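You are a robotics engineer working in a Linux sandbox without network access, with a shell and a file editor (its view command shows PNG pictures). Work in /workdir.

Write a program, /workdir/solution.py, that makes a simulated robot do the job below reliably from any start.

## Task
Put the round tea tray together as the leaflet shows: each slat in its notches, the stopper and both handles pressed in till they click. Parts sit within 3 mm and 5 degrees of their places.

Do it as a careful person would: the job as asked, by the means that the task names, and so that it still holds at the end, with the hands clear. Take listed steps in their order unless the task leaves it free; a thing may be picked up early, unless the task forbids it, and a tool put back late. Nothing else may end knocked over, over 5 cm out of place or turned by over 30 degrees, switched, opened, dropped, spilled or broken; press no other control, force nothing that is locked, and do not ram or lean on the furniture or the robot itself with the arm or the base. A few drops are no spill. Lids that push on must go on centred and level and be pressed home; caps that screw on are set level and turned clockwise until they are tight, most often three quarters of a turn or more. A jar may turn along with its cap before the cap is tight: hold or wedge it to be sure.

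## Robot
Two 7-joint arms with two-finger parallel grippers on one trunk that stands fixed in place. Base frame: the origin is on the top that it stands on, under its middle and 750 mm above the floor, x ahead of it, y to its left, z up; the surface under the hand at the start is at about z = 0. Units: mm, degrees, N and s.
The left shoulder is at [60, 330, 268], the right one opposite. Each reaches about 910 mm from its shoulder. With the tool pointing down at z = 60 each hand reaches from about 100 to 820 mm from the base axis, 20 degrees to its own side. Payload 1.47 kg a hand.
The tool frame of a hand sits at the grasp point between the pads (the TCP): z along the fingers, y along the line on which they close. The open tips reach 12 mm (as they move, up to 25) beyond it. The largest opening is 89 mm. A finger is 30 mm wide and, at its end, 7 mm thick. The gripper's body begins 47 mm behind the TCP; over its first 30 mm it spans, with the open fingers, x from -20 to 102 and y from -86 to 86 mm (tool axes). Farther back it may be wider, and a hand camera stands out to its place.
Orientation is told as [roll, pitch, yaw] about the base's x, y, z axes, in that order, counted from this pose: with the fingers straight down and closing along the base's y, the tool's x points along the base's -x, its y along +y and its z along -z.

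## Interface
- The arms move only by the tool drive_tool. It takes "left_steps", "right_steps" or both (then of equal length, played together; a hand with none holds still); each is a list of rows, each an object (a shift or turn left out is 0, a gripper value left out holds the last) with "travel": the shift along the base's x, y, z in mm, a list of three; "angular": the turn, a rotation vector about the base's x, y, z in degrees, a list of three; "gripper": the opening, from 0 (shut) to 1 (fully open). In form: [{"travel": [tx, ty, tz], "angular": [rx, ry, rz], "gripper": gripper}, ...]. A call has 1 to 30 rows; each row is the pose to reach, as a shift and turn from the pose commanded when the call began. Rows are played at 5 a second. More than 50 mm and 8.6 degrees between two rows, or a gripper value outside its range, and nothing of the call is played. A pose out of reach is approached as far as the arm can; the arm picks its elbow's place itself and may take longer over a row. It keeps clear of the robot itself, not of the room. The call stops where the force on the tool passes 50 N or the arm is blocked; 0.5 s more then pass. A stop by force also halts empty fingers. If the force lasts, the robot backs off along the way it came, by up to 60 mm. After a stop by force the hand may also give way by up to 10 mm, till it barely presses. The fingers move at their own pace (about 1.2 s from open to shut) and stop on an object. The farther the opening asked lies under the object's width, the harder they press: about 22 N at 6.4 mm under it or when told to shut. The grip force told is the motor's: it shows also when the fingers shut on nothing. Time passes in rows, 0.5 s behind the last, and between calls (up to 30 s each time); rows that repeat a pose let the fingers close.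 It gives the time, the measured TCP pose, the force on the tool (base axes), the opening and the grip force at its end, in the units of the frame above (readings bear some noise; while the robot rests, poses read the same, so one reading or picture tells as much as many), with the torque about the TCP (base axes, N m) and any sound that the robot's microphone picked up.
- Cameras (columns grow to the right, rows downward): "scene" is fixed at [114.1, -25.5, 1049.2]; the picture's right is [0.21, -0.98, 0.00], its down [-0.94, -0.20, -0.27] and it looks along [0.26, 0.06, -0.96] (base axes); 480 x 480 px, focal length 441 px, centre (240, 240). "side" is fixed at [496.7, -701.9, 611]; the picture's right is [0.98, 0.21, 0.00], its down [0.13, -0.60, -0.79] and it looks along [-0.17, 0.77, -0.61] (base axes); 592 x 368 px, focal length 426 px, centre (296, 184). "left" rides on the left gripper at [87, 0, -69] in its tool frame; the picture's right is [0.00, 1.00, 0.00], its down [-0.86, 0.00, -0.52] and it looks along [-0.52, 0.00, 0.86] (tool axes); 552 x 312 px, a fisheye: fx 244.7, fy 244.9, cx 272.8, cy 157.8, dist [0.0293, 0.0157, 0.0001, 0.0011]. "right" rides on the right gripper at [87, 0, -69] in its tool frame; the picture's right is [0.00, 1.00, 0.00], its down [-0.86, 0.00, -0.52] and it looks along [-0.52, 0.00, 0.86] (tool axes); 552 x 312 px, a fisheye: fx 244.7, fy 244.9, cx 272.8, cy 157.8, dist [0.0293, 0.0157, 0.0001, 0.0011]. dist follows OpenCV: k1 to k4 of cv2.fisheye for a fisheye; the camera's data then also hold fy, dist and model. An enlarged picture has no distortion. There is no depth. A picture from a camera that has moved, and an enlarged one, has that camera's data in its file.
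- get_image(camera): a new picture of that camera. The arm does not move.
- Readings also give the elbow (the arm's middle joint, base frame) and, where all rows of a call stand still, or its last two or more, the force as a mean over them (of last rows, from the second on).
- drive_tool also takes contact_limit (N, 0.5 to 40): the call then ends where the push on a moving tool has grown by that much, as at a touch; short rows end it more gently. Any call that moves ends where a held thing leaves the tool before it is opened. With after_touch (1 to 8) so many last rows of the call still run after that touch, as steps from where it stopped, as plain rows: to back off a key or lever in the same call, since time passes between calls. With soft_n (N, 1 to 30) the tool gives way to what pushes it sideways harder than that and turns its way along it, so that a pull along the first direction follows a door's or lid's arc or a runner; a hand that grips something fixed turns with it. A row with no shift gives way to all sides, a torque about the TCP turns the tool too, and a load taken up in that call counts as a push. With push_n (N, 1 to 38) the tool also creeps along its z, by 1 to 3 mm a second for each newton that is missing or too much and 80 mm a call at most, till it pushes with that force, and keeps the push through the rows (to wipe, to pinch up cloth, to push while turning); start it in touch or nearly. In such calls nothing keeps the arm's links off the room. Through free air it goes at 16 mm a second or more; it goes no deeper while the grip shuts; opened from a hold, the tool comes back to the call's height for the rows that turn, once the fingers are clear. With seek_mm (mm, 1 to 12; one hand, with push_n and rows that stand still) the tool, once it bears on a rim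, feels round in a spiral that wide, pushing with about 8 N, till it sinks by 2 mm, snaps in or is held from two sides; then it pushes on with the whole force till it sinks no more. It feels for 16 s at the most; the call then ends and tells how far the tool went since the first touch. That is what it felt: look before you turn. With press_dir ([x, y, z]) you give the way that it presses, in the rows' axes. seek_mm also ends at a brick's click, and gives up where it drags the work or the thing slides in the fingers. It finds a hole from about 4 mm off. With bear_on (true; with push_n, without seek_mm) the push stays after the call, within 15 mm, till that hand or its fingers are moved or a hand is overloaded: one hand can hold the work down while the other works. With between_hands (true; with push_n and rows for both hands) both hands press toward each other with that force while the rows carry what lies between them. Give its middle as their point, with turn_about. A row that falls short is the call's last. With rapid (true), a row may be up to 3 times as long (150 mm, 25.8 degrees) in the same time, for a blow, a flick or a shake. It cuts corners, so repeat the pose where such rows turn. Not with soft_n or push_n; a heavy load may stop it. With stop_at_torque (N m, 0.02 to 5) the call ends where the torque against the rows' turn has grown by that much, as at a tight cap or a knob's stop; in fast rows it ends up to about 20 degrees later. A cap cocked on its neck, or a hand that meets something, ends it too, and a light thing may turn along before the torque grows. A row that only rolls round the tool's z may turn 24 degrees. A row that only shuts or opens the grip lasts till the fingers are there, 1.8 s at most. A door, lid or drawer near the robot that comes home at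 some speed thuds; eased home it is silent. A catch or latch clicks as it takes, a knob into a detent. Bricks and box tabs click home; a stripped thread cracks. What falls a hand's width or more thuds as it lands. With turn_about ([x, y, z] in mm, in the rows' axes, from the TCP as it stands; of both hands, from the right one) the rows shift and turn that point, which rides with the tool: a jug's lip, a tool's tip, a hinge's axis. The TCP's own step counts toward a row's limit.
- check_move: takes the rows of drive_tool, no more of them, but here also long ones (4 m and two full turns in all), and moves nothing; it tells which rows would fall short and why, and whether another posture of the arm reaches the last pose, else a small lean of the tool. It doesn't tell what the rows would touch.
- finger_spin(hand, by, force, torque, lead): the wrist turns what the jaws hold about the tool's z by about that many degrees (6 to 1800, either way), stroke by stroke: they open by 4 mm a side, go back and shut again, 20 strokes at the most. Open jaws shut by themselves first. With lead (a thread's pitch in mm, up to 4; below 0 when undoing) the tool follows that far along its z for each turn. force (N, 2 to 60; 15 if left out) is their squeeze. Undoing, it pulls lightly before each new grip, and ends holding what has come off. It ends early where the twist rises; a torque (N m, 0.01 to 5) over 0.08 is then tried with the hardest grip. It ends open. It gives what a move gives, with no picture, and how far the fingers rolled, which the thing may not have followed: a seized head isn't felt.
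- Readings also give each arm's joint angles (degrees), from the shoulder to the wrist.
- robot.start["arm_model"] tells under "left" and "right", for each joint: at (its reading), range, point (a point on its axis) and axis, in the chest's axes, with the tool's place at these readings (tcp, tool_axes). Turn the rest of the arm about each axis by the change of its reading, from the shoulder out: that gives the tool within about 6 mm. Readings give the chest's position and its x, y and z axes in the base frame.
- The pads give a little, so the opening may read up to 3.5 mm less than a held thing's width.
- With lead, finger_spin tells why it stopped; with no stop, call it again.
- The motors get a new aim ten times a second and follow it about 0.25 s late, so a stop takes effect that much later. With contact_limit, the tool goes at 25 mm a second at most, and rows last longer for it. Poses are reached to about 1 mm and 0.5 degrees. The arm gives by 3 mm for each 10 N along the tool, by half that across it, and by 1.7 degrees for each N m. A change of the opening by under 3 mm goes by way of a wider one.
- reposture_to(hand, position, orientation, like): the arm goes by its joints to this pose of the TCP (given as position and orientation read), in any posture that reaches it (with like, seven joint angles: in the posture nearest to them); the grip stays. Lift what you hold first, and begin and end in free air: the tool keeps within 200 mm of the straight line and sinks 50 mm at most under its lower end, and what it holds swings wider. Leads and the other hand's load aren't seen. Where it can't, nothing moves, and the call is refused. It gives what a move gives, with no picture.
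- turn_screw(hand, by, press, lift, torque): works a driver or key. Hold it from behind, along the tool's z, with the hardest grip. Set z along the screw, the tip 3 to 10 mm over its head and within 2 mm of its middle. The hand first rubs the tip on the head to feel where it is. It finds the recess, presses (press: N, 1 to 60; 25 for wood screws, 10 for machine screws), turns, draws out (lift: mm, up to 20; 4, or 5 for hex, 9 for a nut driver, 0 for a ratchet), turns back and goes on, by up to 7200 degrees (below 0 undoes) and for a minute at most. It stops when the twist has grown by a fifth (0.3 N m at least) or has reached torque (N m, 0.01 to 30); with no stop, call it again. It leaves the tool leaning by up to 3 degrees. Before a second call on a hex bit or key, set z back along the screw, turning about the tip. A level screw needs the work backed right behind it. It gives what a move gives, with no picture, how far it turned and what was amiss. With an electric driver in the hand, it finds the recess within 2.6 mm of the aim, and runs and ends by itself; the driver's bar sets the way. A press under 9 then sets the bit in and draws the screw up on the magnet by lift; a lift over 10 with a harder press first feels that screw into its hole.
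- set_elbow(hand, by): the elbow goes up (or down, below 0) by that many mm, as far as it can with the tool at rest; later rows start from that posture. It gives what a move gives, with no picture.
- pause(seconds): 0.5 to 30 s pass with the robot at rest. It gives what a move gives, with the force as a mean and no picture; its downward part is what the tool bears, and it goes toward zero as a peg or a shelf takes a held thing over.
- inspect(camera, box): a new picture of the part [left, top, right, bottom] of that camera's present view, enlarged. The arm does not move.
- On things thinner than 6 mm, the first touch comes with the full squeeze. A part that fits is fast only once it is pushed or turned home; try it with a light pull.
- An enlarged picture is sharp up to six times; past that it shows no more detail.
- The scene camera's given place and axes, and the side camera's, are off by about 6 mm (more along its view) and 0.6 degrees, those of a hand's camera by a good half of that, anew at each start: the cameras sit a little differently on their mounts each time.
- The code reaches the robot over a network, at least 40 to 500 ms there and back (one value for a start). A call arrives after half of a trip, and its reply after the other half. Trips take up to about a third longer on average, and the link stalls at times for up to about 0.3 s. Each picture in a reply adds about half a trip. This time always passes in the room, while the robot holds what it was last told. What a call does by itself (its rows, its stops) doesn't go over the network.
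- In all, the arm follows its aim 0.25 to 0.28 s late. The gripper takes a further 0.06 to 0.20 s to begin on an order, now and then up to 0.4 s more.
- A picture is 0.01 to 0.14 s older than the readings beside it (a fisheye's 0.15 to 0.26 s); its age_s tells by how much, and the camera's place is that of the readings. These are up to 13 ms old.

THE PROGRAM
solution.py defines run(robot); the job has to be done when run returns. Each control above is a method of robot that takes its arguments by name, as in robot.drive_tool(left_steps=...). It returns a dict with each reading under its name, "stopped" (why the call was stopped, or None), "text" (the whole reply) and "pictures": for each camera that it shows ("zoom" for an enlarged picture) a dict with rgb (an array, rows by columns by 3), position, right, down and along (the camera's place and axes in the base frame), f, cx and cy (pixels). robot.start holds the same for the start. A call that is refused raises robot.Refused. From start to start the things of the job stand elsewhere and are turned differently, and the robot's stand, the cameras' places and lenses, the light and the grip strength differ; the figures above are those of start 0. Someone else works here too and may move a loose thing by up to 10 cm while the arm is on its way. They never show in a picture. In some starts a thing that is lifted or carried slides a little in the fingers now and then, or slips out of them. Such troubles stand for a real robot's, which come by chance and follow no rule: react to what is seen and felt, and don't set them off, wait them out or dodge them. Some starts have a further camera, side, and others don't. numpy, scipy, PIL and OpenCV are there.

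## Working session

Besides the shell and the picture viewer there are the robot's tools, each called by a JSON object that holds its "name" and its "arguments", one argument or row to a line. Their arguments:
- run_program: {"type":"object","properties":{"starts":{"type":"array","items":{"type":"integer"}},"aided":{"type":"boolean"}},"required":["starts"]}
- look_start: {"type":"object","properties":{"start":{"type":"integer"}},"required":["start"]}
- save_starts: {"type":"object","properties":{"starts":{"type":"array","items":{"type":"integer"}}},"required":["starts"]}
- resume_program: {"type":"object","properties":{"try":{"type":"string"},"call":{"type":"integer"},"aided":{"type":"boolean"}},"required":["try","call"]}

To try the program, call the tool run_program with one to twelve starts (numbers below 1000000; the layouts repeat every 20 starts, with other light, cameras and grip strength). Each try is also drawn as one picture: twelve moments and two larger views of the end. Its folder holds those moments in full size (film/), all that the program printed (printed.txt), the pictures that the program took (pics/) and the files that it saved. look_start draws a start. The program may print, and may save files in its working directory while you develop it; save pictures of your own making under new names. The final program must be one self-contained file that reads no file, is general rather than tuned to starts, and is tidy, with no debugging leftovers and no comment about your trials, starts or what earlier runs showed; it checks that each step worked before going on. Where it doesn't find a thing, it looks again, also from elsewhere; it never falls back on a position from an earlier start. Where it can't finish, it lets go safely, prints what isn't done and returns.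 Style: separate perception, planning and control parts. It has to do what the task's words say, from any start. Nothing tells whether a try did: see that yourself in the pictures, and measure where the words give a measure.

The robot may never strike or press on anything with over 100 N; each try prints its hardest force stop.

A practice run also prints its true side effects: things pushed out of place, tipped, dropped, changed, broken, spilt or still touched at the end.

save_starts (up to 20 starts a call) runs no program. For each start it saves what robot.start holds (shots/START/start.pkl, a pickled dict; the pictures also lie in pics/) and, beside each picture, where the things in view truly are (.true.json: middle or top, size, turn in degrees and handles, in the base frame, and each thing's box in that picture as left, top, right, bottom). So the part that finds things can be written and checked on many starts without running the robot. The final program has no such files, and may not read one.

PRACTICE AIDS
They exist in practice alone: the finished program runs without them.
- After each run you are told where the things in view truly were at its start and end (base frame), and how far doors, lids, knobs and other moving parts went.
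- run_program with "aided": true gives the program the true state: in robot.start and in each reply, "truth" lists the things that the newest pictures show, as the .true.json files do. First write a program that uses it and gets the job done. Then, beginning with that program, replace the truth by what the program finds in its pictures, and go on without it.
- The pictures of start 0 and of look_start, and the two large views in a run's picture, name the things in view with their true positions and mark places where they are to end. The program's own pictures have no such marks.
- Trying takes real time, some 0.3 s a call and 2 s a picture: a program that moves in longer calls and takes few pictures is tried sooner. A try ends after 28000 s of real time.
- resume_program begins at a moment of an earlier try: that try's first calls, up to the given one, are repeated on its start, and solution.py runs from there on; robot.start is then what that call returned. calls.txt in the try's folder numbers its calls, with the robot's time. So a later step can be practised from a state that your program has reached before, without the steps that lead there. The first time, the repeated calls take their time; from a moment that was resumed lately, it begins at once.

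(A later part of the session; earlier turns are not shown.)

```bash
cd /workdir; cat lg.sh f.sh b.sh; cat dev/rv.py dev/env.py dev/t_plan.py; ls runs | tr '\n' ' '; grep -oh "'heard': '[^']*'" runs/01[0-9]_*/log.txt runs/020*/log.txt | sort | uniq -c | sort -rn
```

```text
#!/bin/bash
# usage: lg.sh run from-line to-line
sed -n "${2:-1},${3:-\$}p" /workdir/runs/$1/log.txt | grep -v "repos.*g [0-9.]* *$\|inspe" | sed -E 's/array\(\[\], dtype=float64\), //; s/array//g; s/\{.contact_limit.: ([0-9]+)\}/lim\1/; s/ +/ /g; s/(0\.[0-9]{2})[0-9]+/\1/; s/, \x27\x27\)/)/; s/ drive / /; s/ t=[0-9]+//; s/\[ /[/g; s/ \]/]/g; s/ ,/,/g; s/ \[real.*//; s/ g [0-9.]+//; s/measure_/m_/; s/ [0-9.]+s$//; s/\(\[/[/; s/\]\)\)/])/' | cut -c1-190
#!/bin/bash
# usage: f.sh run pattern nth count  : condensed log from the nth match of pattern
n=$(grep -n "$2" /workdir/runs/$1/log.txt | sed -n "${3:-1}p" | cut -d: -f1)
/workdir/lg.sh $1 $n 99999 | grep -v "^== \(find\|recov\|exam\|pick\|confirm\|line_up\)\|SETBACK \(pick\|line_up\)\|fit in grasp \[[0-9]*\]" | sed -E 's/ from \[.*//' | head -${4:-40}
#!/bin/bash
cd /workdir; ./build.sh src/00_head.py src/10_geometry.py src/20_shapes.py src/30_perception.py src/40_planning.py src/45_bench.py src/50_control.py src/60_job.py "$@"
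from env import *
def runview(run,n):
    raw,T,side,err,shields,tool,held=pickle.load(open(f'/workdir/runs/{run}/v/{n}.pkl','rb'))
    h=FakeHand(side); h.camera_error=err
    p=dict(raw); p['rgb']=cv2.imdecode(raw['rgb'],1)
    v=View(p,T,h,[Boxes(l,t) for l,t in shields]); v.rgb=p['rgb']; v.tool=tool; v.held=held; v.n=n; return v
def fits(run):
    out=[]; f=open(f'/workdir/runs/{run}/fits.pkl','rb')
    try:
        while True: out.append(pickle.load(f))
    except EOFError: return out
def dots(v,px,size=500,cols=None):
    im=np.ascontiguousarray(np.clip(255*(v.rgb[...,::-1]/np.percentile(v.rgb,99.5))**0.7,0,255).astype(np.uint8))
    for k,P in enumerate(px):
        for u in P: cv2.circle(im,tuple(int(round(x*8)) for x in u),9,[(0,0,255),(255,0,0),(0,255,0)][k],-1,cv2.LINE_AA,3)
    s=size/max(im.shape[:2]); im=cv2.resize(im,None,fx=s,fy=s,interpolation=cv2.INTER_AREA); t=np.zeros((size,size,3),np.uint8); t[:im.shape[0],:im.shape[1]]=im[:size,:size]
    cv2.putText(t,str(v.n),(4,16),0,.5,(0,255,255),1); return t
def mont(ims,n=3,fn='/tmp/a.png'):
    ims=list(ims); ims+=[np.zeros_like(ims[0])]*(-len(ims)%n); cv2.imwrite(fn,np.vstack([np.hstack(ims[k:k+n]) for k in range(0,len(ims),n)]))
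def state(run,n):
    d=pickle.load(open(f'/workdir/runs/{run}/state_{n}.pkl','rb')); i=int(run.split('start')[1])%20
    S=layout(i)[2]; arms=[Arm(s,S) for s in('right','left')]; b=Bench(arms,[np.array(S[s+'_joint angles']) for s in('right','left')])
    for k,v in d['bench'].items(): setattr(b,k,v)
    by={p.shape.name:p.shape for p in leaflet()}
    b.loose=[Fit(T,by[n],s) for n,T,s in d['loose']]; b.places=leaflet(); b.fitted=dict(zip(b.places,d['fitted'])); b.bound(); return b,arms
import sys,time; sys.path.insert(0,'/workdir/dev')
from ds import *
for f in ['00_head','10_geometry','20_shapes','30_perception','40_planning','45_bench']: exec(compile(open(f'/workdir/src/{f}.py').read(),f,'exec'))
cv2.setNumThreads(1)
class FakeHand:
    def __init__(s,side): s.side=side; s.camera_error=np.zeros(6)
def toolT(r,s): return pose(r[s+'_position'],Rotation.from_euler('xyz',r[s+'_orientation'],degrees=True).as_matrix()@TOOL_DOWN)
def mkview(e,H,mode='mix',S=None):
    p=e['pic']; s=e['side']; C=pose(p['position'],frame_from(x=p['right'],z=p['along'])); Tt=toolT(e['read'],s)
    if mode=='tcp': C=Tt@CAMERA_MOUNT
    if mode=='mix': C=blend(C,Tt@CAMERA_MOUNT,.5)
    if mode=='fk': C=Arm(s,S).tool(np.array(e['read'][s+'_joint angles']))[0]@CAMERA_MOUNT
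    v=View(p,C,H[s],[gripper_boxes(e['read'][s+'_opening']).at(Tt)]); v.rgb=p['rgb']; v.e=e; return v
def shift_of(T):
    return np.array([t for t in T if t['name']=='electric kettle'][0]['centre'][:2])-(511,-140)
def hands(): return {s:FakeHand(s) for s in('left','right')}
import os
def calibrated(i,cache=True):
    L,T,S=layout(i); H=hands(); fn=f'/workdir/dev/cal_{i}.pkl'
    if cache and os.path.exists(fn): e,tub=pickle.load(open(fn,'rb'))
    else:
        T0=spot_tub([mkview(e,H) for e in L if e['tag']=='survey' and e['k']==0]); e={}
        for s in H:
            f=measure_tub(T0,[mkview(e,H) for e in L if e['tag']=='tub' and e['side']==s],rough=True,calibrate=True); e[s]=f.mount; tub=f.T
            print(i,s,round(f.support,2),f.T[:2,3]-shift_of(T)-(302,0),end=' ')
        print(); pickle.dump((e,tub),open(fn,'wb'))
    for s in H: H[s].camera_error=e[s]
    return L,T,S,H,tub
def shape_of(name):
    return {'red drain stopper':STOPPER,'notched bearer':BEARER,'brass handle':HANDLE}.get(name) or [s for s in SLATS if s.name==name][0]
def overlay(v,fits,size=None,crop=True):
    im=show(v.rgb); U=[]
    for f,c in zip(fits,[(0,0,255),(255,255,0),(0,255,0)]*9):
        px=silhouette(f.T,v,v.T,f.shape)[1]; U.append(px)
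        for u in px: cv2.circle(im,tuple(int(round(x*8)) for x in u),5,c,-1,cv2.LINE_AA,3)
    return im
def describe(f):
    T=f.T; return f"{T[:3,3].round(1)} yaw {heading(T[:,0]):.1f} tilt {angle_between(T[:3,2],Z):.1f} s {f.support:.2f} l {f.length:.0f}"
from env import *
WANT=[p.shape for p in leaflet()]
def scene(i):
    fn=f'/workdir/dev/scene_{i}.pkl'
    L,T,S,H,tub=calibrated(i)
    arms=[Arm(s,S) for s in('right','left')]; b=Bench(arms,[np.array(S[s+'_joint angles']) for s in('right','left')]); b.tub=tub
    if not os.path.exists(f'/tmp/tallc_{i}.pkl'):
        V=[mkview(e,H) for e in L if e['tag']=='survey']; pickle.dump([tall_points(V[k:k+3]) for k in range(0,len(V),3)],open(f'/tmp/tallc_{i}.pkl','wb'))
    b.take_in(np.vstack(pickle.load(open(f'/tmp/tallc_{i}.pkl','rb'))),4)
    if os.path.exists(fn): F=[Fit(t,shape_of(n),1) for n,t in pickle.load(open(fn,'rb'))]
    else:
        V=[mkview(e,H) for e in L if e['tag']=='survey' and e['k']==0]
        b.loose=R=spot_parts(V,WANT,b.may_hold_parts); F=[]; print('found',len(R))
        for r in R:
            t=min(parts(T),key=lambda t:np.linalg.norm(r.T[:3,3]-t['centre']))
            V=[mkview(e,H) for e in L if e['tag']=='part' and e['truth']['centre']==t['centre']][:2]
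            f=measure_part(r,V,b.covers(r))
            tilt=f and angle_between(f.T[:3,2],Z); tt=t['tilt']
            if f and f.shape.kind=='slat': tilt=min(tilt,180-tilt); tt=min(tt,180-tt)
            if f is None or f.shape is not shape_of(t['name']) or np.abs(f.T[:3,3]-t['centre']).max()>2 or abs(tilt-tt)>8: print('   ODD',t['name'],t['centre'],t['tilt'],len(V),f and (f.shape.name,describe(f)))
            F.append((t['name'],(f or r).T))
        pickle.dump(F,open(fn,'wb')); F=[Fit(t,shape_of(n),1) for n,t in F]
    b.loose=F; b.bound(); return b,arms
if __name__=='__main__':
  for i in map(int,sys.argv[1:]):
    b,arms=scene(i); out=[]; T0=time.time()
    for place in leaflet():
        f=next((f for f in b.loose if f.shape is place.shape),None)
        if f is None: out.append('MISSING'); continue
        t0=time.time(); P=Planner(b,f)
        order=sorted(arms,key=lambda a:np.linalg.norm(a.shoulder-f.T[:3,3])); r=None
        try: a,r=P.picking(order,f,place); o=order[a is order[0]]
        except Setback: pass
        if r is None: out.append(f'NONE({f.shape.name} {f.T[:3,3].round()})')
        else:
            s=('' if a is order[0] else 'far')+'%.1f'%r.grip.cost
            if not P.fitting(a,place,inv(r.grip.T),r.grip.width):
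                g,t=next(P.passings(a,o,place,inv(r.grip.T),r.grip.width),(0,0)); s+=f'>{t.grip.cost:.1f}@{g.T[2,3]:.0f}' if g else 'MOVE'
            out.append(s+(f'[{time.time()-t0:.0f}s]' if time.time()-t0>4 else ''))
        b.loose.remove(f); b.fitted[place]=place.T
    print(i,'fence',round(b.fixed.fence[1]),*out,'%.0fs'%(time.time()-T0),flush=True)
002_start0 003_start0 004_start0 005_start0 005_start20 005_start40 006_start0 006_start9 007_start1 007_start10 007_start11 007_start2 007_start3 007_start4 007_start5 007_start6 007_start7 007_start8 008_start12 008_start13 008_start14 008_start15 008_start16 008_start17 008_start18 008_start19 009_start10 009_start3 010_start10 011_start103 011_start105 011_start110 011_start112 012_start110 013_start10 014_start200 014_start201 014_start202 014_start203 014_start205 014_start206 014_start207 014_start210 014_start212 014_start214 014_start215 014_start217 015_start206 016_start214 017_start214 018_start214 019_start212 020_start217      24 'heard': 'snap'
      4 'heard': 'pop'grep: runs/020*/log.txt: No such file or directory
```

```bash
cd /workdir; for s in 215 200 207 203 205; do echo "--- $s"; awk '/== fill (stopper|handle)/{p=1} /== fill (bearer|long|short)/{p=0} p&&/== insert/{q=1} /== confirm|== recover/{q=0} p&&q' runs/014_start$s/log.txt | cut -c1-200 | head -42; done | head -130
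```

```text
--- 215
== insert right stopper[ 0.  0. 15.] [300.7 -51.5  38.7] yaw 60.2 pitch 0.0 roll -180.0 [real 319 cpu 40]
  #82 t=129 drive r (2, array([-0.6, -0.8, -0. ]), '')  -> [301.7, -52.0, 99.0] F [-0.3, 0.8, -0.1] o 13.9 g 23.1  
  #83 t=132 drive r (10, array([  0. ,   0. , -50.1]), '') {'contact_limit': 4} -> [300.6, -51.6, 49.6] F [-1.1, 0.3, 0.1] o 13.9 g 23.2  
  #84 t=135 drive r (16, array([  0.,   0., -14.]), '') {'contact_limit': 6} -> [301.0, -51.0, 38.4] F [0.1, -0.3, -0.9] o 13.9 g 22.7 row 12 : TOUCH {'heard': 'snap'}
  #85 t=138 drive r (12, array([  0. ,   0. , -10.2]), '') {'contact_limit': 18} -> [301.1, -50.8, 37.3] F [0.1, -1.0, 1.1] o 13.9 g 22.5 row 12 : TOUCH 
  #86 t=140 drive r (2, array([], dtype=float64), 0.2573033707865168)  -> [301.1, -50.8, 37.2] F [-0.3, 0.1, 0.4] o 23.1 g 0.0  
  #87 t=141 drive r (6, array([ 0., -0., 25.]), '') {'contact_limit': 6} -> [300.3, -50.3, 61.7] F [0.1, -0.6, -0.5] o 23.1 g 0.0  
  #88 t=143 drive r (3, array([ 0.,  0., 35.]), '')  -> [300.9, -50.7, 97.9] F [0.7, 0.2, -0.4] o 23.1 g 0.1  
== insert right handle[  0.  106.1  56.5] [309.8  56.   80.6] yaw 0.2 pitch 0.0 roll -180.0 [real 1094 cpu 79]
  #331 t=535 drive r (2, array([ 0.6,  0. , -0.3]), '')  -> [309.6, 56.2, 109.1] F [0.2, 0.5, -0.6] o 8.3 g 22.6  
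  #332 t=537 drive r (4, array([  0. ,   0. , -17.5]), '') {'contact_limit': 4} -> [309.6, 55.7, 91.7] F [0.5, -0.4, -0.4] o 8.3 g 22.4  
  #333 t=539 drive r (17, array([  0.,   0., -15.]), '') {'contact_limit': 6} -> [309.2, 56.3, 86.2] F [0.6, 0.3, -0.7] o 8.3 g 22.9 row 8 : TOUCH 
  #334 t=541 drive r (6, array([ 0. ,  0. , -2.5]), '')  -> [309.4, 56.1, 84.3] F [-2.4, -0.6, 0.7] o 8.3 g 22.8  
  #335 t=542 drive r (4, array([0. , 0. , 8.3]), '')  -> [310.3, 55.3, 92.7] F [0.2, -0.7, -0.4] o 8.3 g 23.0  
  #336 t=543 drive r (2, array([-1.2, -0.3, -1.9]), '')  -> [309.4, 55.7, 90.4] F [-0.8, -0.4, -0.7] o 8.3 g 22.9  
  #337 t=547 drive r (15, array([  0. ,   0. , -13.5]), '') {'contact_limit': 6} -> [309.0, 55.9, 79.2] F [0.0, -0.5, 0.6] o 8.3 g 22.8 row 15 : TOUCH {'heard': 'snap'}
  #338 t=550 drive r (12, array([  0. ,   0. , -10.2]), '') {'contact_limit': 18} -> [308.9, 58.1, 77.7] F [-4.7, -3.8, 14.6] o 8.3 g 23.2  
  #339 t=551 drive r (2, array([0. , 0. , 4.4]), '')  -> [308.9, 56.5, 78.4] F [-2.9, -3.6, 10.3] o 8.3 g 23.1  
  #340 t=552 drive r (2, array([], dtype=float64), 0.1943820224719101)  -> [308.9, 56.2, 78.6] F [-0.5, 0.1, -0.2] o 17.6 g 0.1  {'heard': 'pop'}
  #341 t=554 drive r (6, array([-0.1,  0.1, 25. ]), '') {'contact_limit': 6} -> [309.2, 55.7, 98.5] F [0.6, 0.5, -0.3] o 17.6 g 0.0  
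  #342 t=555 drive r (3, array([ 0.,  0., 35.]), '')  -> [309.6, 54.7, 133.2] F [-0.5, 0.4, 0.8] o 17.6 g 0.0  
== insert left handle[   0.  -106.1   56.5] [ 297.3 -156.2   80.8] yaw 0.2 pitch 0.0 roll -180.0 [real 1336 cpu 99]
  #394 t=656 drive l (2, array([ 0.4,  0.3, -0.5]), '')  -> [296.8, -156.1, 109.6] F [-0.2, 0.4, -0.8] o 7.5 g 22.5  
  #395 t=658 drive l (4, array([  0. ,   0. , -17.5]), '') {'contact_limit': 4} -> [296.8, -156.7, 91.6] F [-0.1, -0.3, -0.4] o 7.5 g 23.6  
  #396 t=662 drive l (17, array([  0.,   0., -15.]), '') {'contact_limit': 6} -> [296.9, -156.6, 81.0] F [-1.1, 0.2, 0.7] o 7.5 g 23.1 row 15 : TOUCH 
  #397 t=664 drive l (12, array([  0. ,   0. , -10.2]), '') {'contact_limit': 18} -> [296.6, -157.9, 78.3] F [-5.9, 4.5, 13.7] o 8.3 g 22.8  {'heard': 'snap'}
  #398 t=665 drive l (2, array([0. , 0. , 4.1]), '')  -> [296.8, -156.1, 79.3] F [-4.8, 4.6, 8.4] o 7.6 g 23.0  
  #399 t=667 drive l (2, array([], dtype=float64), 0.1865168539325843)  -> [296.8, -155.9, 79.3] F [-0.3, -1.3, 0.2] o 16.7 g 0.1  
  #400 t=669 drive l (6, array([ 0.1, -0.1, 25. ]), '') {'contact_limit': 6} -> [296.8, -157.1, 100.7] F [0.1, 0.1, -0.3] o 16.7 g 0.0  
  #401 t=670 drive l (3, array([ 0.,  0., 35.]), '')  -> [297.8, -156.1, 135.7] F [-0.3, -0.6, -0.7] o 16.7 g 0.0  
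--- 200
== insert right stopper[ 0.  0. 15.] [302.2  -0.1  39.4] yaw 59.9 pitch -0.0 roll 180.0 [real 360 cpu 40]
  #79 t=139 drive r (2, array([-0.2,  0.1, -0.4]), '')  -> [302.5, -0.1, 99.3] F [0.3, -0.2, 1.1] o 14.0 g 27.4  
  #80 t=142 drive r (10, array([  0. ,   0. , -49.6]), '') {'contact_limit': 4} -> [302.9, 0.5, 48.6] F [0.6, -0.3, 1.4] o 14.0 g 28.5  
  #81 t=146 drive r (16, array([  0.,   0., -14.]), '') {'contact_limit': 6} -> [302.0, 0.6, 39.9] F [-0.8, 0.3, 0.7] o 14.0 g 28.2 row 13 : TOUCH {'heard': 'snap'}
  #82 t=148 drive r (12, array([  0. ,   0. , -10.2]), '') {'contact_limit': 18} -> [302.0, 0.6, 39.9] F [0.2, 0.3, 0.5] o 14.0 g 28.0 row 9 : TOUCH 
  #83 t=150 drive r (2, array([], dtype=float64), 0.25842696629213485)  -> [302.2, -0.6, 39.9] F [-0.2, 1.1, -0.1] o 23.0 g 0.1  
  #84 t=152 drive r (6, array([ 0.,  0., 25.]), '') {'contact_limit': 6} -> [303.1, -0.5, 64.6] F [-1.1, 0.8, 0.3] o 23.0 g 0.0  
  #85 t=153 drive r (3, array([ 0.,  0., 35.]), '')  -> [302.4, 0.5, 99.4] F [0.0, -0.1, 0.8] o 23.0 g 0.1  
== insert right handle[  0.  106.1  56.5] [309.5 105.2  82.4] yaw -0.3 pitch 0.5 roll 179.9 [real 1296 cpu 93]
  #360 t=660 drive r (2, array([-0.4, -0.3,  0. ]), '')  -> [309.5, 104.8, 111.7] F [0.0, -0.7, -0.3] o 8.3 g 27.7  
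  #361 t=661 drive r (4, array([  0. ,   0. , -17.6]), '') {'contact_limit': 4} -> [309.7, 105.5, 93.5] F [-0.2, -0.4, -0.3] o 8.3 g 27.7  
  #362 t=666 drive r (17, array([  0.,   0., -15.]), '') {'contact_limit': 6} -> [309.6, 105.7, 81.3] F [-0.4, 0.5, 0.2] o 8.3 g 27.8 row 17 : TOUCH {'heard': 'snap'}
  #363 t=669 drive r (12, array([  0. ,   0. , -10.2]), '') {'contact_limit': 18} -> [309.5, 107.7, 79.6] F [-3.3, -3.3, 15.0] o 8.3 g 27.7  
  #364 t=670 drive r (2, array([0. , 0. , 4.5]), '')  -> [309.5, 106.4, 80.2] F [-4.1, -4.5, 9.9] o 8.3 g 28.1  
  #365 t=672 drive r (2, array([], dtype=float64), 0.1943820224719101)  -> [309.6, 105.8, 80.8] F [0.3, -0.4, -0.3] o 16.9 g 0.1  
  #366 t=674 drive r (6, array([-0.3,  0.1, 25. ]), '') {'contact_limit': 6} -> [309.3, 105.4, 101.4] F [0.4, 0.1, -0.3] o 16.9 g 0.1  
  #367 t=675 drive r (3, array([ 0.,  0., 35.]), '')  -> [308.5, 105.5, 133.9] F [0.2, -0.7, 0.1] o 16.9 g 0.2  
== insert right handle[   0.  -106.1   56.5] [ 290.8 -106.1   86. ] yaw 179.6 pitch -30.7 roll 179.9 [real 1425 cpu 101]
  #395 t=724 drive r (2, array([-0.5,  0.6,  0.2]), '')  -> [290.8, -106.0, 115.2] F [0.6, -0.8, 0.2] o 8.2 g 27.9  
  #396 t=726 drive r (5, array([  0. ,   0. , -18.3]), '') {'contact_limit': 4} -> [290.2, -106.3, 97.3] F [0.0, -0.6, -0.6] o 8.2 g 27.8  
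  #397 t=730 drive r (17, array([  0.,   0., -15.]), '') {'contact_limit': 6} -> [291.1, -106.1, 84.5] F [0.7, -0.6, 0.6] o 8.2 g 27.6 row 16 : TOUCH 
  #398 t=732 drive r (12, array([  0. ,   0. , -10.2]), '') {'contact_limit': 18} -> [290.9, -106.3, 84.3] F [-0.4, -0.3, -0.1] o 8.2 g 27.9 row 8 : TOUCH {'heard': 'snap'}
  #399 t=734 drive r (2, array([], dtype=float64), 0.19325842696629214)  -> [291.0, -106.2, 84.3] F [-0.5, 0.1, 0.8] o 16.8 g 0.1  
  #400 t=736 drive r (6, array([-12.8,   0.1,  21.5]), '') {'contact_limit': 6} -> [278.5, -105.6, 106.6] F [0.3, -0.4, 0.2] o 16.8 g 0.0  
  #401 t=737 drive r (3, array([ 0.,  0., 35.]), '')  -> [277.8, -105.2, 141.4] F [0.7, 0.5, 0.4] o 16.8 g 0.0  
--- 207
== insert right stopper[ 0.  0. 15.] [302.6 100.6  39. ] yaw 59.9 pitch 0.0 roll 180.0 [real 335 cpu 41]
  #76 t=135 drive r (2, array([-0. ,  0.1, -0.3]), '')  -> [302.4, 100.7, 98.7] F [-0.4, 0.4, 0.3] o 13.7 g 27.6  
  #77 t=138 drive r (10, array([  0. ,   0. , -49.6]), '') {'contact_limit': 4} -> [302.9, 100.7, 48.8] F [1.0, -0.1, 0.4] o 13.7 g 28.1  
  #78 t=141 drive r (16, array([  0.,   0., -14.]), '') {'contact_limit': 6} -> [302.4, 100.5, 39.8] F [-0.1, 1.0, 1.0] o 13.7 g 27.7 row 14 : TOUCH {'heard': 'snap'}
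  #79 t=144 drive r (12, array([  0. ,   0. , -10.2]), '') {'contact_limit': 18} -> [302.6, 100.8, 39.4] F [-0.9, 0.3, -0.9] o 13.7 g 28.4 row 9 : TOUCH 
  #80 t=145 drive r (2, array([], dtype=float64), 0.2550561797752809)  -> [302.6, 100.8, 39.3] F [0.6, -0.4, -0.8] o 22.5 g 0.0  
  #81 t=147 drive r (6, array([-0., -0., 25.]), '') {'contact_limit': 6} -> [302.6, 100.6, 64.4] F [-0.5, 0.9, -0.2] o 22.5 g 0.0  
  #82 t=148 drive r (3, array([ 0.,  0., 35.]), '')  -> [301.7, 101.9, 98.8] F [0.7, -0.5, 1.0] o 22.5 g 0.0  
== insert right handle[  0.  106.1  56.5] [310.3 205.7  81.6] yaw -0.0 pitch 0.0 roll -180.0 [real 1411 cpu 138]
  #376 t=726 drive r (2, array([-0.1,  0. , -0.1]), '')  -> [310.5, 206.3, 110.1] F [0.2, -0.5, -0.7] o 8.6 g 27.5  
  #377 t=728 drive r (4, array([  0. ,   0. , -17.7]), '') {'contact_limit': 4} -> [310.1, 205.7, 91.8] F [0.2, -0.1, -0.9] o 8.6 g 27.5  
  #378 t=732 drive r (17, array([  0.,   0., -15.]), '') {'contact_limit': 6} -> [310.1, 205.6, 80.2] F [0.1, -2.2, 4.0] o 8.6 g 28.0  {'heard': 'snap'}
  #379 t=735 drive r (12, array([  0. ,   0. , -10.2]), '') {'contact_limit': 18} -> [310.2, 208.6, 77.6] F [-4.8, -5.2, 14.8] o 8.9 g 27.7  
  #380 t=736 drive r (2, array([0. , 0. , 4.4]), '')  -> [310.2, 207.0, 78.8] F [-3.6, -5.4, 11.4] o 8.5 g 28.2  
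  #381 t=739 drive r (2, array([], dtype=float64), 0.19662921348314608)  -> [310.1, 205.7, 79.4] F [0.3, -0.5, 0.5] o 17.3 g 0.1  
  #382 t=740 drive r (6, array([-0.1,  0. , 25. ]), '') {'contact_limit': 6} -> [310.9, 206.1, 96.6] F [0.3, -0.3, -0.2] o 17.3 g 0.1  
  #383 t=742 drive r (3, array([ 0.,  0., 35.]), '')  -> [308.8, 206.4, 132.4] F [0.1, -0.5, -0.6] o 17.3 g 0.0  
== insert left handle[   0.  -106.1   56.5] [296.5  -6.5  81.1] yaw -0.5 pitch 0.0 roll -180.0 [real 1607 cpu 156]
  #433 t=835 drive l (2, array([ 0.4,  0.1, -0.4]), '')  -> [296.2, -6.5, 109.8] F [0.4, -0.8, 0.0] o 7.6 g 27.3  
  #434 t=836 drive l (4, array([  0. ,   0. , -17.5]), '') {'contact_limit': 4} -> [296.4, -5.9, 91.6] F [0.3, -0.9, -0.7] o 7.6 g 27.9  
  #435 t=839 drive l (17, array([  0.,   0., -15.]), '') {'contact_limit': 6} -> [296.9, -6.6, 87.1] F [-0.6, 1.4, -0.4] o 7.6 g 28.2 row 9 : TOUCH 
  #436 t=841 drive l (6, array([ 0. ,  0. , -2.5]), '')  -> [296.3, -6.4, 85.5] F [0.3, -0.1, 0.0] o 7.6 g 28.1  
  #437 t=842 drive l (3, array([0. , 0. , 7.6]), '')  -> [296.1, -6.5, 93.1] F [0.2, 0.0, -0.8] o 7.6 g 28.0  
  #438 t=843 drive l (2, array([ 1.8, -0. , -1.6]), '')  -> [298.3, -5.7, 91.1] F [-0.3, -0.6, -0.5] o 7.6 g 27.5  
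  #439 t=845 drive l (15, array([  0. ,   0. , -13.5]), '') {'contact_limit': 6} -> [297.4, -6.2, 87.4] F [-1.0, 0.9, 0.1] o 7.6 g 28.0 row 7 : TOUCH 
  #440 t=847 drive l (6, array([ 0. ,  0. , -2.5]), '')  -> [297.2, -6.5, 83.7] F [-3.2, 1.2, -0.7] o 7.6 g 28.0  
  #441 t=850 drive l (12, array([  0. ,   0. , -10.2]), '') {'contact_limit': 18} -> [297.2, -6.9, 79.4] F [-6.9, 3.8, 11.1] o 7.6 g 28.1  {'heard': 'snap'}
  #442 t=852 drive l (2, array([0. , 0. , 4.7]), '')  -> [297.2, -6.4, 79.7] F [-4.1, 0.4, 2.8] o 7.6 g 28.2  
  #443 t=853 drive l (2, array([], dtype=float64), 0.1865168539325843)  -> [297.2, -6.4, 79.6] F [0.4, 0.3, -0.6] o 16.8 g 0.1  
  #444 t=855 drive l (6, array([-0., -0., 25.]), '') {'contact_limit': 6} -> [298.3, -6.9, 104.7] F [-1.0, 0.3, -0.4] o 16.8 g 0.0  
  #445 t=856 drive l (3, array([ 0.,  0., 35.]), '')  -> [298.7, -6.3, 139.5] F [0.7, 0.2, -0.4] o 16.8 g 0.0  
--- 203
== insert right stopper[ 0.  0. 15.] [247.2  -3.   43.7] yaw 29.8 pitch 37.0 roll -180.0 [real 310 cpu 40]
  #78 t=133 drive r (2, array([-0.1, -0.1,  0. ]), '')  -> [247.6, -3.4, 104.1] F [0.0, 0.7, 0.2] o 13.9 g 25.5  
  #79 t=136 drive r (10, array([  0. ,   0. , -50.2]), '') {'contact_limit': 4} -> [246.8, -3.3, 53.8] F [-0.2, 0.2, 0.9] o 13.9 g 24.7  
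  #80 t=139 drive r (16, array([  0.,   0., -14.]), '') {'contact_limit': 6} -> [247.0, -3.6, 44.3] F [-0.2, -0.4, -1.1] o 13.9 g 24.9 row 11 : TOUCH {'heard': 'snap'}
  #81 t=141 drive r (12, array([  0. ,   0. , -10.2]), '') {'contact_limit': 18} -> [247.1, -3.4, 43.0] F [-0.4, -0.9, 0.3] o 13.9 g 25.0 row 9 : TOUCH 
  #82 t=142 drive r (2, array([], dtype=float64), 0.2573033707865168)  -> [247.2, -3.3, 43.1] F [-0.4, -0.6, -0.6] o 22.8 g 0.0  
  #83 t=144 drive r (6, array([-13.1,  -7.5,  20. ]), '') {'contact_limit': 6} -> [233.9, -11.1, 63.4] F [-0.8, -0.7, 0.2] o 22.8 g 0.0  
  #84 t=145 drive r (3, array([ 0.,  0., 35.]), '')  -> [233.4, -11.3, 98.8] F [0.2, 0.0, -0.1] o 22.8 g 0.1  
== insert right handle[  0.  106.1  56.5] [260.6 105.5  81.5] yaw -0.2 pitch 0.0 roll 180.0 [real 1145 cpu 86]
  #339 t=574 drive r (2, array([-0.2,  0.3,  0.4]), '')  -> [260.0, 105.2, 110.4] F [-0.2, -1.0, -0.8] o 8.3 g 24.5  
  #340 t=576 drive r (5, array([  0. ,   0. , -18.4]), '') {'contact_limit': 4} -> [260.6, 105.3, 92.2] F [-0.2, -0.8, -0.9] o 8.3 g 24.9  
  #341 t=578 drive r (17, array([  0.,   0., -15.]), '') {'contact_limit': 6} -> [260.4, 106.1, 87.1] F [-0.9, 0.7, 0.8] o 8.3 g 25.1 row 10 : TOUCH 
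  #342 t=580 drive r (6, array([ 0. ,  0. , -2.5]), '')  -> [260.4, 105.9, 84.5] F [-0.4, 0.8, -1.0] o 8.3 g 24.9  
  #343 t=582 drive r (4, array([0., 0., 9.]), '')  -> [260.2, 105.6, 94.4] F [-0.1, 0.6, -0.5] o 8.3 g 24.5  
  #344 t=583 drive r (2, array([ 1.8, -0. , -2.6]), '')  -> [262.4, 105.4, 91.6] F [0.9, 0.2, 0.3] o 8.3 g 25.4  
  #345 t=585 drive r (15, array([  0. ,   0. , -13.5]), '') {'contact_limit': 6} -> [262.3, 105.6, 88.2] F [-0.7, 0.4, 1.5] o 8.3 g 24.6 row 8 : TOUCH 
  #346 t=587 drive r (6, array([ 0. ,  0. , -2.5]), '')  -> [262.4, 106.0, 88.2] F [-1.9, -2.1, 4.0] o 8.3 g 25.0  
  #347 t=588 drive r (3, array([0. , 0. , 5.3]), '')  -> [262.2, 105.9, 91.3] F [0.3, 1.1, 0.5] o 8.3 g 24.5  
  #348 t=589 drive r (2, array([-0.8, -0.9,  0. ]), '')  -> [262.1, 104.6, 91.1] F [0.0, -0.5, -0.7] o 8.3 g 25.1  
  #349 t=593 drive r (15, array([  0. ,   0. , -13.5]), '') {'contact_limit': 6} -> [260.8, 105.3, 79.4] F [-0.9, 1.3, -0.1] o 8.3 g 24.9 row 15 : TOUCH {'heard': 'snap'}
  #350 t=596 drive r (12, array([  0. ,   0. , -10.2]), '') {'contact_limit': 18} -> [260.5, 107.5, 77.7] F [-4.7, -4.7, 15.3] o 8.3 g 24.7  
  #351 t=597 drive r (2, array([0. , 0. , 4.6]), '')  -> [260.8, 105.7, 79.0] F [-3.5, -4.7, 11.0] o 8.3 g 24.5  
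  #352 t=599 drive r (2, array([], dtype=float64), 0.1943820224719101)  -> [260.7, 105.3, 79.2] F [0.3, 1.4, 0.3] o 17.0 g 0.0  
  #353 t=601 drive r (6, array([-0.1,  0.1, 25. ]), '') {'contact_limit': 6} -> [260.6, 104.9, 98.7] F [0.4, -0.3, -0.4] o 17.0 g 0.1  
  #354 t=602 drive r (3, array([ 0.,  0., 35.]), '')  -> [260.7, 105.1, 133.8] F [-1.0, 0.2, -0.5] o 17.0 g 0.1  
== insert right handle[   0.  -106.1   56.5] [ 260.  -107.1   81. ] yaw 0.7 pitch -1.3 roll -180.0 [real 1269 cpu 92]
  #375 t=634 drive r (2, array([ 0.3, -0.5, -0.2]), '')  -> [259.8, -106.9, 109.2] F [-0.6, -0.4, -0.9] o 8.6 g 25.0  
  #376 t=636 drive r (4, array([  0. ,   0. , -17.6]), '') {'contact_limit': 4} -> [259.8, -107.1, 92.0] F [0.3, -0.4, -0.2] o 8.6 g 24.6  
  #377 t=640 drive r (17, array([  0.,   0., -15.]), '') {'contact_limit': 6} -> [260.1, -106.6, 79.3] F [-1.1, 1.3, 0.0] o 8.6 g 24.7 row 17 : TOUCH {'heard': 'snap'}
  #378 t=642 drive r (12, array([  0. ,   0. , -10.2]), '') {'contact_limit': 18} -> [259.9, -106.7, 79.2] F [0.5, 0.6, 0.7] o 8.6 g 24.6 row 8 : TOUCH {'heard': 'pop'}
  #379 t=644 drive r (2, array([], dtype=float64), 0.19775280898876407)  -> [260.0, -106.7, 79.1] F [0.1, 0.3, -0.1] o 17.2 g 0.0  
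  #380 t=646 drive r (6, array([ 0.6, -0. , 25. ]), '') {'contact_limit': 6} -> [260.8, -106.9, 104.6] F [1.1, 0.6, 0.6] o 17.2 g 0.1  
  #381 t=647 drive r (3, array([ 0.,  0., 35.]), '')  -> [261.3, -107.0, 139.7] F [-0.1, 0.0, -0.5] o 17.2 g 0.1  
--- 205
== insert left stopper[ 0.  0. 15.] [252.1  49.4  43.6] yaw -60.0 pitch 0.0 roll 180.0 [real 443 cpu 45]
  #93 t=183 drive l (2, array([ 0.1, -0. ,  0.4]), '')  -> [252.1, 49.4, 103.9] F [0.3, -0.1, -0.1] o 14.0 g 27.8  
  #94 t=186 drive l (10, array([  0. ,   0. , -50.3]), '') {'contact_limit': 4} -> [252.3, 50.2, 53.6] F [0.6, 0.6, 0.8] o 14.0 g 27.7  
  #95 t=190 drive l (16, array([  0.,   0., -14.]), '') {'contact_limit': 6} -> [251.7, 50.0, 43.2] F [-0.5, -0.9, 0.0] o 14.0 g 27.8 row 15 : TOUCH {'heard': 'snap'}
  #96 t=192 drive l (12, array([  0. ,   0. , -10.2]), '') {'contact_limit': 18} -> [251.6, 50.1, 43.2] F [-1.0, 1.0, 0.8] o 14.0 g 27.7 row 8 : TOUCH 
  #97 t=193 drive l (2, array([], dtype=float64), 0.25842696629213485)  -> [252.7, 50.1, 43.3] F [-0.4, 0.6, 0.4] o 22.6 g 0.1  
```

```bash
cd /workdir; ls dev; ls runs/018_start214 runs/017_start214 runs/016_start214; cat dev/x_base.py; cat runs/018_start214/printed.txt | cut -c1-200 | head -60; cat runs/018_start214/*.py 2>/dev/null | tail -45
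```

```text
a1.py
ba0.py
cal0.pkl
cal_0.pkl
cal_1.pkl
cal_10.pkl
cal_11.pkl
cal_12.pkl
cal_13.pkl
cal_14.pkl
cal_15.pkl
cal_16.pkl
cal_17.pkl
cal_18.pkl
cal_19.pkl
cal_2.pkl
cal_3.pkl
cal_4.pkl
cal_5.pkl
cal_6.pkl
cal_7.pkl
cal_8.pkl
cal_9.pkl
ds.py
ed.py
env.py
gather.py
hooks.py
kin0.py
meas.py
ortho0.py
rv.py
scene_0.pkl
scene_1.pkl
scene_10.pkl
scene_11.pkl
scene_12.pkl
scene_13.pkl
scene_14.pkl
scene_15.pkl
scene_16.pkl
scene_17.pkl
scene_18.pkl
scene_19.pkl
scene_2.pkl
scene_3.pkl
scene_4.pkl
scene_5.pkl
scene_6.pkl
scene_7.pkl
scene_8.pkl
scene_9.pkl
t_bare.py
t_cal.py
t_col.py
t_det.py
t_det0.py
t_det1.py
t_fit.py
t_geo.py
t_near.py
t_noise.py
t_one.py
t_plan.py
t_rest.py
t_shade.py
t_tall.py
t_tub.py
t_why.py
vw.py
x_base.py
x_drag.py
x_noise.py
x_reach.py
xlib.py
runs/016_start214:
calls.txt
film
film.png
pics
printed.txt
solution.py

runs/017_start214:
calls.txt
film
film.png
pics
printed.txt
solution.py

runs/018_start214:
calls.txt
film
film.png
pics
printed.txt
solution.py
def sh(x,h,o,tag):
    print(tag,o[h+'_position'],o[h+'_orientation'],'F',o[h+'_wrist_force'],'T',o[h+'_wrist_torque'],'op',o[h+'_opening'],(o['stopped'] or '')[:60],{a:b for a,b in o.items() if not a.startswith(('left','right','chest','stopped')) and a not in('pictures','text','truth','clock') and 'times; it' not in a})
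def tools(robot,h='right'):
    x=X(robot)
    def d(tag,rows,**k):
        o=x.call('drive_tool',**{h+'_steps':rows},**k); sh(x,h,o,tag); return o
    def to(tag,p,n,hold=1,R=None,**k):
        rows=x.rows(h,p,R,None,45,8,n); return d(tag,rows+[rows[-1]]*hold,**k)
    def rel(tag,t=(0,0,0),a=(0,0,0),n=3,hold=4,**k):
        rows=[{'travel':(np.array(t)*min(i/n,1)).tolist(),'angular':(np.array(a)*min(i/n,1)).tolist()} for i in range(1,n+hold+1)]
        return d(tag,rows,**k)
    return x,d,to,rel
weigh [266.7, -112.4, 46.6] [-0.9, -0.5, -172.4] F [-0.7, -0.6, -1.9] T [0.0, -0.08, 0.05] op 8.0  {}
back [266.6, -110.6, 44.5] [-0.8, -0.5, -172.4] F [0.4, -1.3, -1.4] T [-0.05, -0.05, -0.04] op 8.0  {}
pivot 1 [272.6, -109.4, 54.1] [-0.8, -8.2, -172.5] F [-0.6, -0.4, -1.8] T [0.08, -0.21, -0.03] op 8.0  {}
yaw 4 [273.5, -112.2, 54.2] [-0.7, -8.4, -168.8] F [-0.5, -0.8, -1.8] T [0.08, -0.18, -0.17] op 8.0  {}
up [273.4, -111.9, 62.3] [-0.9, -8.4, -168.5] F [0.3, -0.2, -2.4] T [0.17, -0.19, 0.05] op 8.0  {}
down [272.2, -112.5, 54.3] [-0.9, -8.1, -168.5] F [-0.4, 0.9, -2.0] T [0.08, -0.21, -0.02] op 8.0  {}
unyaw [272.3, -109.1, 53.6] [-0.9, -7.9, -172.2] F [0.2, 0.2, -2.6] T [0.04, -0.23, 0.12] op 8.0  {}
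back [266.9, -111.3, 44.1] [-0.7, -1.7, -172.4] F [0.0, -0.9, 2.3] T [-0.05, 0.18, 0.1] op 8.0  {}
pivot 1 [273.2, -110.6, 53.6] [-0.7, -8.9, -172.8] F [-0.1, 0.8, -1.2] T [0.06, -0.2, -0.01] op 8.0  {}
yaw -4 [272.3, -107.6, 52.8] [-0.7, -9.1, -176.5] F [-0.4, 0.5, -1.6] T [0.0, -0.25, 0.06] op 8.0  {}
up [272.4, -106.5, 61.0] [-0.8, -9.1, -176.5] F [0.3, 0.9, -1.9] T [0.1, -0.23, 0.04] op 8.0  {}
down [272.8, -106.2, 52.9] [-0.7, -9.2, -176.7] F [-1.7, 1.3, -1.8] T [0.0, -0.18, -0.09] op 8.0  {}
unyaw [272.7, -110.3, 53.5] [-0.9, -9.3, -172.9] F [-0.8, -0.1, -1.7] T [0.02, -0.16, -0.09] op 8.0  {}
back [267.8, -109.9, 44.8] [-0.8, -1.6, -172.2] F [-0.6, -1.2, 3.7] T [-0.06, 0.26, -0.05] op 8.0  {}
pivot -1 [261.0, -111.5, 52.2] [-0.6, 6.8, -172.0] F [1.5, 0.0, -1.5] T [-0.04, 0.15, 0.06] op 8.0  {}
yaw 4 [260.3, -108.6, 52.7] [-0.8, 6.8, -168.6] F [-1.1, -0.7, -1.8] T [-0.05, 0.18, -0.15] op 8.0  {}
up [259.6, -108.5, 60.7] [-0.8, 7.4, -168.2] F [-0.8, 0.1, -2.7] T [0.05, 0.13, -0.03] op 8.0  {}
down [260.3, -108.5, 52.5] [-0.7, 7.4, -168.3] F [2.1, 2.3, -1.7] T [0.04, 0.12, -0.09] op 8.0  {}
unyaw [260.6, -111.0, 53.9] [-0.5, 7.3, -172.0] F [-0.1, -0.4, 0.3] T [0.0, 0.0, 0.03] op 8.0  {}
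back [266.5, -110.5, 48.9] [-1.2, -0.4, -172.2] F [-9.5, -3.7, 18.6] T [0.01, 0.09, 0.01] op 8.0  {}
pivot -1 [262.8, -111.4, 53.8] [-1.1, 7.0, -172.6] F [1.1, 1.1, 3.8] T [-0.02, 0.32, -0.02] op 8.0  {}
yaw -4 [260.7, -117.2, 52.5] [-1.2, 7.7, -176.5] F [0.5, 0.0, -1.1] T [0.01, -0.02, -0.02] op 8.0  {}
up [261.8, -116.1, 59.5] [-1.2, 7.7, -176.5] F [0.0, 0.0, -0.5] T [-0.02, 0.0, -0.03] op 8.0  {}
up [262.0, -115.5, 70.4] [-1.2, 7.7, -176.5] F [0.5, 1.0, -0.4] T [0.01, 0.03, 0.04] op 8.0  {}
        J=np.vstack([np.cross(A,pf-P).T/200,A.T])
        if fix3 is not None: J[:,2]=0
        dq=J.T@np.linalg.solve(J@J.T+1e-3*np.eye(6),e); dq*=min(1,.3/np.abs(dq).max()); q+=np.degrees(dq)
    q=(q+180)%360-180
    return q,np.abs(e).max()
def planar(h,p,R,j3=0):
    p=np.array(p,float); w=p-R[:,2]*247-BASE[h]; s=-1 if h=='left' else 1
    a=np.degrees(np.arctan2(w[1],w[0])); yaw=np.degrees(np.arctan2(-R[1,0],-R[0,0]))
    return ik(h,p,R,[s*a,-10,0,120,0,70,(-s*(yaw-a))%360-180],j3)
def orient(R): return Rot.from_matrix(R@R0).as_euler('xyz',degrees=True)
def go(x,h,p,R,j3=0):
    q,e=planar(h,p,R,j3); t=x.last['clock']; t1=time.time()
    try:
        o=x.call('reposture_to',hand=h,position=[float(v) for v in p],orientation=orient(R).tolist(),like=q.tolist())
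    except Exception as ex:
        print('REFUSED',h,np.round(p),np.round(q),ex); return False
    print('go like',np.round(q,1).tolist(),'dt',round(o['clock']-t,1),round(time.time()-t1,1),end=' '); x.show(h,o,p); return True
def sh(x,h,o,tag):
    print(tag,o[h+'_position'],o[h+'_orientation'],'F',o[h+'_wrist_force'],'T',o[h+'_wrist_torque'],'op',o[h+'_opening'],(o['stopped'] or '')[:60],{a:b for a,b in o.items() if not a.startswith(('left','right','chest','stopped')) and a not in('pictures','text','truth','clock') and 'times; it' not in a})
def tools(robot,h='right'):
    x=X(robot)
    def d(tag,rows,**k):
        o=x.call('drive_tool',**{h+'_steps':rows},**k); sh(x,h,o,tag); return o
    def to(tag,p,n,hold=1,R=None,**k):
        rows=x.rows(h,p,R,None,45,8,n); return d(tag,rows+[rows[-1]]*hold,**k)
    def rel(tag,t=(0,0,0),a=(0,0,0),n=3,hold=4,**k):
        rows=[{'travel':(np.array(t)*min(i/n,1)).tolist(),'angular':(np.array(a)*min(i/n,1)).tolist()} for i in range(1,n+hold+1)]
        return d(tag,rows,**k)
    return x,d,to,rel
def run(robot):
    x,d,to,rel=tools(robot)
    ax=np.array([np.cos(np.radians(7.5)),np.sin(np.radians(7.5)),0]); ay=np.cross([0,0,1],ax)
    p0=np.array(x.last['right_position']); R0=x.pose('right')[1]
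    rel('weigh',(0,0,5),n=3,hold=6)
    for end,yaw in ((1,4),(1,-4),(-1,4),(-1,-4)):
        to('back',p0,5,R=R0,hold=2)
        P=p0+end*79*ax+[0,0,-35]
        rel(f'pivot {end}',(0,0,-1),a=end*8*ay,turn_about=(P-x.last['right_position']).tolist(),n=8,hold=4)
        rel(f'yaw {yaw}',a=(0,0,yaw),turn_about=(P-end*25*ax-x.last['right_position']).tolist(),n=4,hold=4)
        o=rel('up',(0,0,8),n=4,hold=8)
        if o['right_wrist_force'][2]>-1: break
        rel('down',(0,0,-8),n=4,hold=1)
        rel(f'unyaw',a=(0,0,-yaw),turn_about=(P-end*25*ax-x.last['right_position']).tolist(),n=4,hold=1)
    rel('up',(0,0,10),n=4,hold=8)
    robot.inspect(camera='right',box=[120,0,432,312])
```

```bash
cd /workdir; cat runs/017_start214/printed.txt | cut -c1-160 | head -50; cat runs/017_start214/*.py 2>/dev/null | tail -32; ./f.sh 014_start214 "== fill bearer" 1 30
```

```text
pivot near [265.1, -112.9, 45.1] [-0.7, 1.5, -172.6] F [-0.2, 0.4, -1.9] T [-0.06, 0.17, -0.05] op 8.0  {}
pivot near [263.0, -112.7, 49.1] [-0.6, 4.3, -172.6] F [-0.2, 0.8, -2.4] T [-0.06, 0.2, -0.04] op 8.0  {}
pivot near [261.6, -112.4, 52.0] [-0.9, 6.7, -172.6] F [1.6, 1.4, -0.7] T [-0.04, 0.25, -0.05] op 8.0  {}
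pivot near [259.9, -112.3, 54.8] [-0.5, 9.1, -172.5] F [0.7, 0.3, -1.9] T [-0.04, 0.22, -0.03] op 8.0  {}
up [260.2, -112.2, 59.8] [-0.7, 9.4, -172.5] F [0.4, -1.0, -2.9] T [0.02, 0.12, 0.0] op 8.0  {}
up [258.8, -112.0, 65.2] [-0.7, 9.7, -172.7] F [0.4, -0.8, -2.1] T [0.07, -0.11, -0.11] op 8.0  {}
up [259.5, -113.0, 70.1] [-0.7, 9.7, -172.7] F [-0.7, 0.7, -2.5] T [0.08, -0.08, -0.1] op 8.0  {}
    return ik(h,p,R,[s*a,-10,0,120,0,70,(-s*(yaw-a))%360-180],j3)
def orient(R): return Rot.from_matrix(R@R0).as_euler('xyz',degrees=True)
def go(x,h,p,R,j3=0):
    q,e=planar(h,p,R,j3); t=x.last['clock']; t1=time.time()
    try:
        o=x.call('reposture_to',hand=h,position=[float(v) for v in p],orientation=orient(R).tolist(),like=q.tolist())
    except Exception as ex:
        print('REFUSED',h,np.round(p),np.round(q),ex); return False
    print('go like',np.round(q,1).tolist(),'dt',round(o['clock']-t,1),round(time.time()-t1,1),end=' '); x.show(h,o,p); return True
def sh(x,h,o,tag):
    print(tag,o[h+'_position'],o[h+'_orientation'],'F',o[h+'_wrist_force'],'T',o[h+'_wrist_torque'],'op',o[h+'_opening'],(o['stopped'] or '')[:60],{a:b for a,b in o.items() if not a.startswith(('left','right','chest','stopped')) and a not in('pictures','text','truth','clock') and 'times; it' not in a})
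def tools(robot,h='right'):
    x=X(robot)
    def d(tag,rows,**k):
        o=x.call('drive_tool',**{h+'_steps':rows},**k); sh(x,h,o,tag); return o
    def to(tag,p,n,hold=1,R=None,**k):
        rows=x.rows(h,p,R,None,45,8,n); return d(tag,rows+[rows[-1]]*hold,**k)
    def rel(tag,t=(0,0,0),a=(0,0,0),n=3,hold=4,**k):
        rows=[{'travel':(np.array(t)*min(i/n,1)).tolist(),'angular':(np.array(a)*min(i/n,1)).tolist()} for i in range(1,n+hold+1)]
        return d(tag,rows,**k)
    return x,d,to,rel
def run(robot):
    x,d,to,rel=tools(robot)
    ax=np.array([np.cos(np.radians(7.5)),np.sin(np.radians(7.5)),0]); ay=np.cross([0,0,1],ax)
    near=(-79*ax+[0,0,-35]).tolist()
    for k in range(4):
        p0=np.array(x.last['right_position'])
        if k==0: P=p0+near
        rel('pivot near',(0,0,-0.3),a=-2.5*ay,turn_about=(P-p0).tolist(),n=4,hold=5)
    robot.inspect(camera='right',box=[120,0,432,312])
    for k in range(3): rel('up',(0,0,5),n=3,hold=5)
    robot.inspect(camera='right',box=[120,0,432,312])
== fill bearer[0. 26.3 22.]
 m_part [139, 141] bearer [266.4 -111.2 20.6] yaw 7.5 pitch -0.5 roll 0.8 s 0.80 l 550
 #142 r (2, 0.19) -> [284.7, -116.1, 155.3] F [-0.2, -0.4, -0.6] o 16.3 
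== grasp right T [266.6 -111.5 43.1] yaw 7.5 pitch -0.5 roll -179.2 grip (8, 0.0, [0., 0., 22.6]) bearer[266.4 -111.2 20.6]
 fit in grasp [139, 141, 144] bearer [266.3 -111.3 20.4] yaw 7.5 pitch -0.5 roll 0.9 s 0.77 l 578
 #145 r (5, [-0.3, 0.3, -32.1]) lim5 -> [266.8, -111.4, 57.5] F [-0.4, -0.5, -0.6] o 16.3 
 #146 r (11, [-0.1, 0.2, -14.]) lim3 -> [267.0, -111.0, 43.8] F [0.1, 0.0, -0.6] o 16.3 
 #147 r (2, 0.0) -> [267.1, -110.9, 43.9] F [0.5, 0.6, -0.4] o 7.9 
 #148 r (9, [0., 0., 56.1]) lim8 -> [267.2, -112.9, 98.8] F [-0.2, 0.8, -3.4] o 8.2 
 m_held [150] bearer [252. 76.1 78.4] yaw 0.0 pitch 0.5 roll 1.6 s 0.79 l 295
 check_held [] bearer [251.9 76. 75.7] yaw 0.1 pitch -0.1 roll -0.3 s 0.64 l 309
 m_held [150, 152, 155] bearer [252.6 76. 77.2] yaw 0.5 pitch 1.0 roll 3.0 s 0.64 l 510
 held [0.4 -0. 22.] yaw -0.2 pitch -1.1 roll -176.7 8
 m_tub [150] [251.9 49.4 0.1] yaw 0.1 pitch 0.0 roll -0.0 s 0.53 l 651
== insert right bearer[0. 26.3 22.] [252. 77. 44.1] yaw -0.1 pitch -1.0 roll 176.7
 #156 r (2, [-0.9, 1.1, 0.8]) -> [252.0, 77.3, 100.8] F [0.6, -0.5, -3.5] o 8.2 
 #157 r (8, [0., 0., -40.2]) lim4 -> [251.8, 78.5, 88.6] F [-0.6, -0.8, -2.5] o 8.1 row 4 : TOUCH 
 SETBACK insert Setback it met something above its place
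 #158 r (2, [0., 0., 6.4]) lim8 -> [253.2, 77.4, 94.7] F [0.1, -0.1, -2.8] o 8.1 
 m_held [162] bearer [251.3 75.6 75.6] yaw -0.2 pitch 1.4 roll -1.6 s 0.83 l 291
 check_held [] bearer [251.5 75.7 76.3] yaw -0.3 pitch -0.0 roll -0.1 s 0.78 l 284
 held [-0.1 -0.1 22.] yaw 0.0 pitch -1.1 roll -176.7 8
 m_tub [162] [252.2 49.6 0.2] yaw 0.1 pitch 0.0 roll -0.0 s 0.52 l 669
== insert right bearer[0. 26.3 22.] [252.6 76.9 44.1] yaw 0.1 pitch -1.1 roll 176.7
 #163 r (2, [0.6, -0.1, 0.3]) -> [252.3, 76.3, 98.8] F [-0.2, 0.0, -2.3] o 8.1 
 #164 r (8, [0., 0., -38.2]) lim4 -> [252.3, 77.1, 90.2] F [0.7, -0.4, -2.0] o 8.1 row 4 : TOUCH 
 SETBACK insert Setback it met something above its place
 m_held [166] bearer [252. 75.1 75.6] yaw 0.0 pitch 1.3 roll -2.1 s 0.84 l 296
 check_held [] bearer [252.3 75.3 76.9] yaw -0.0 pitch -0.1 roll -0.2 s 0.76 l 305
 held [-0.1 -0.2 22.] yaw 0.1 pitch -1.1 roll -176.7 8
```

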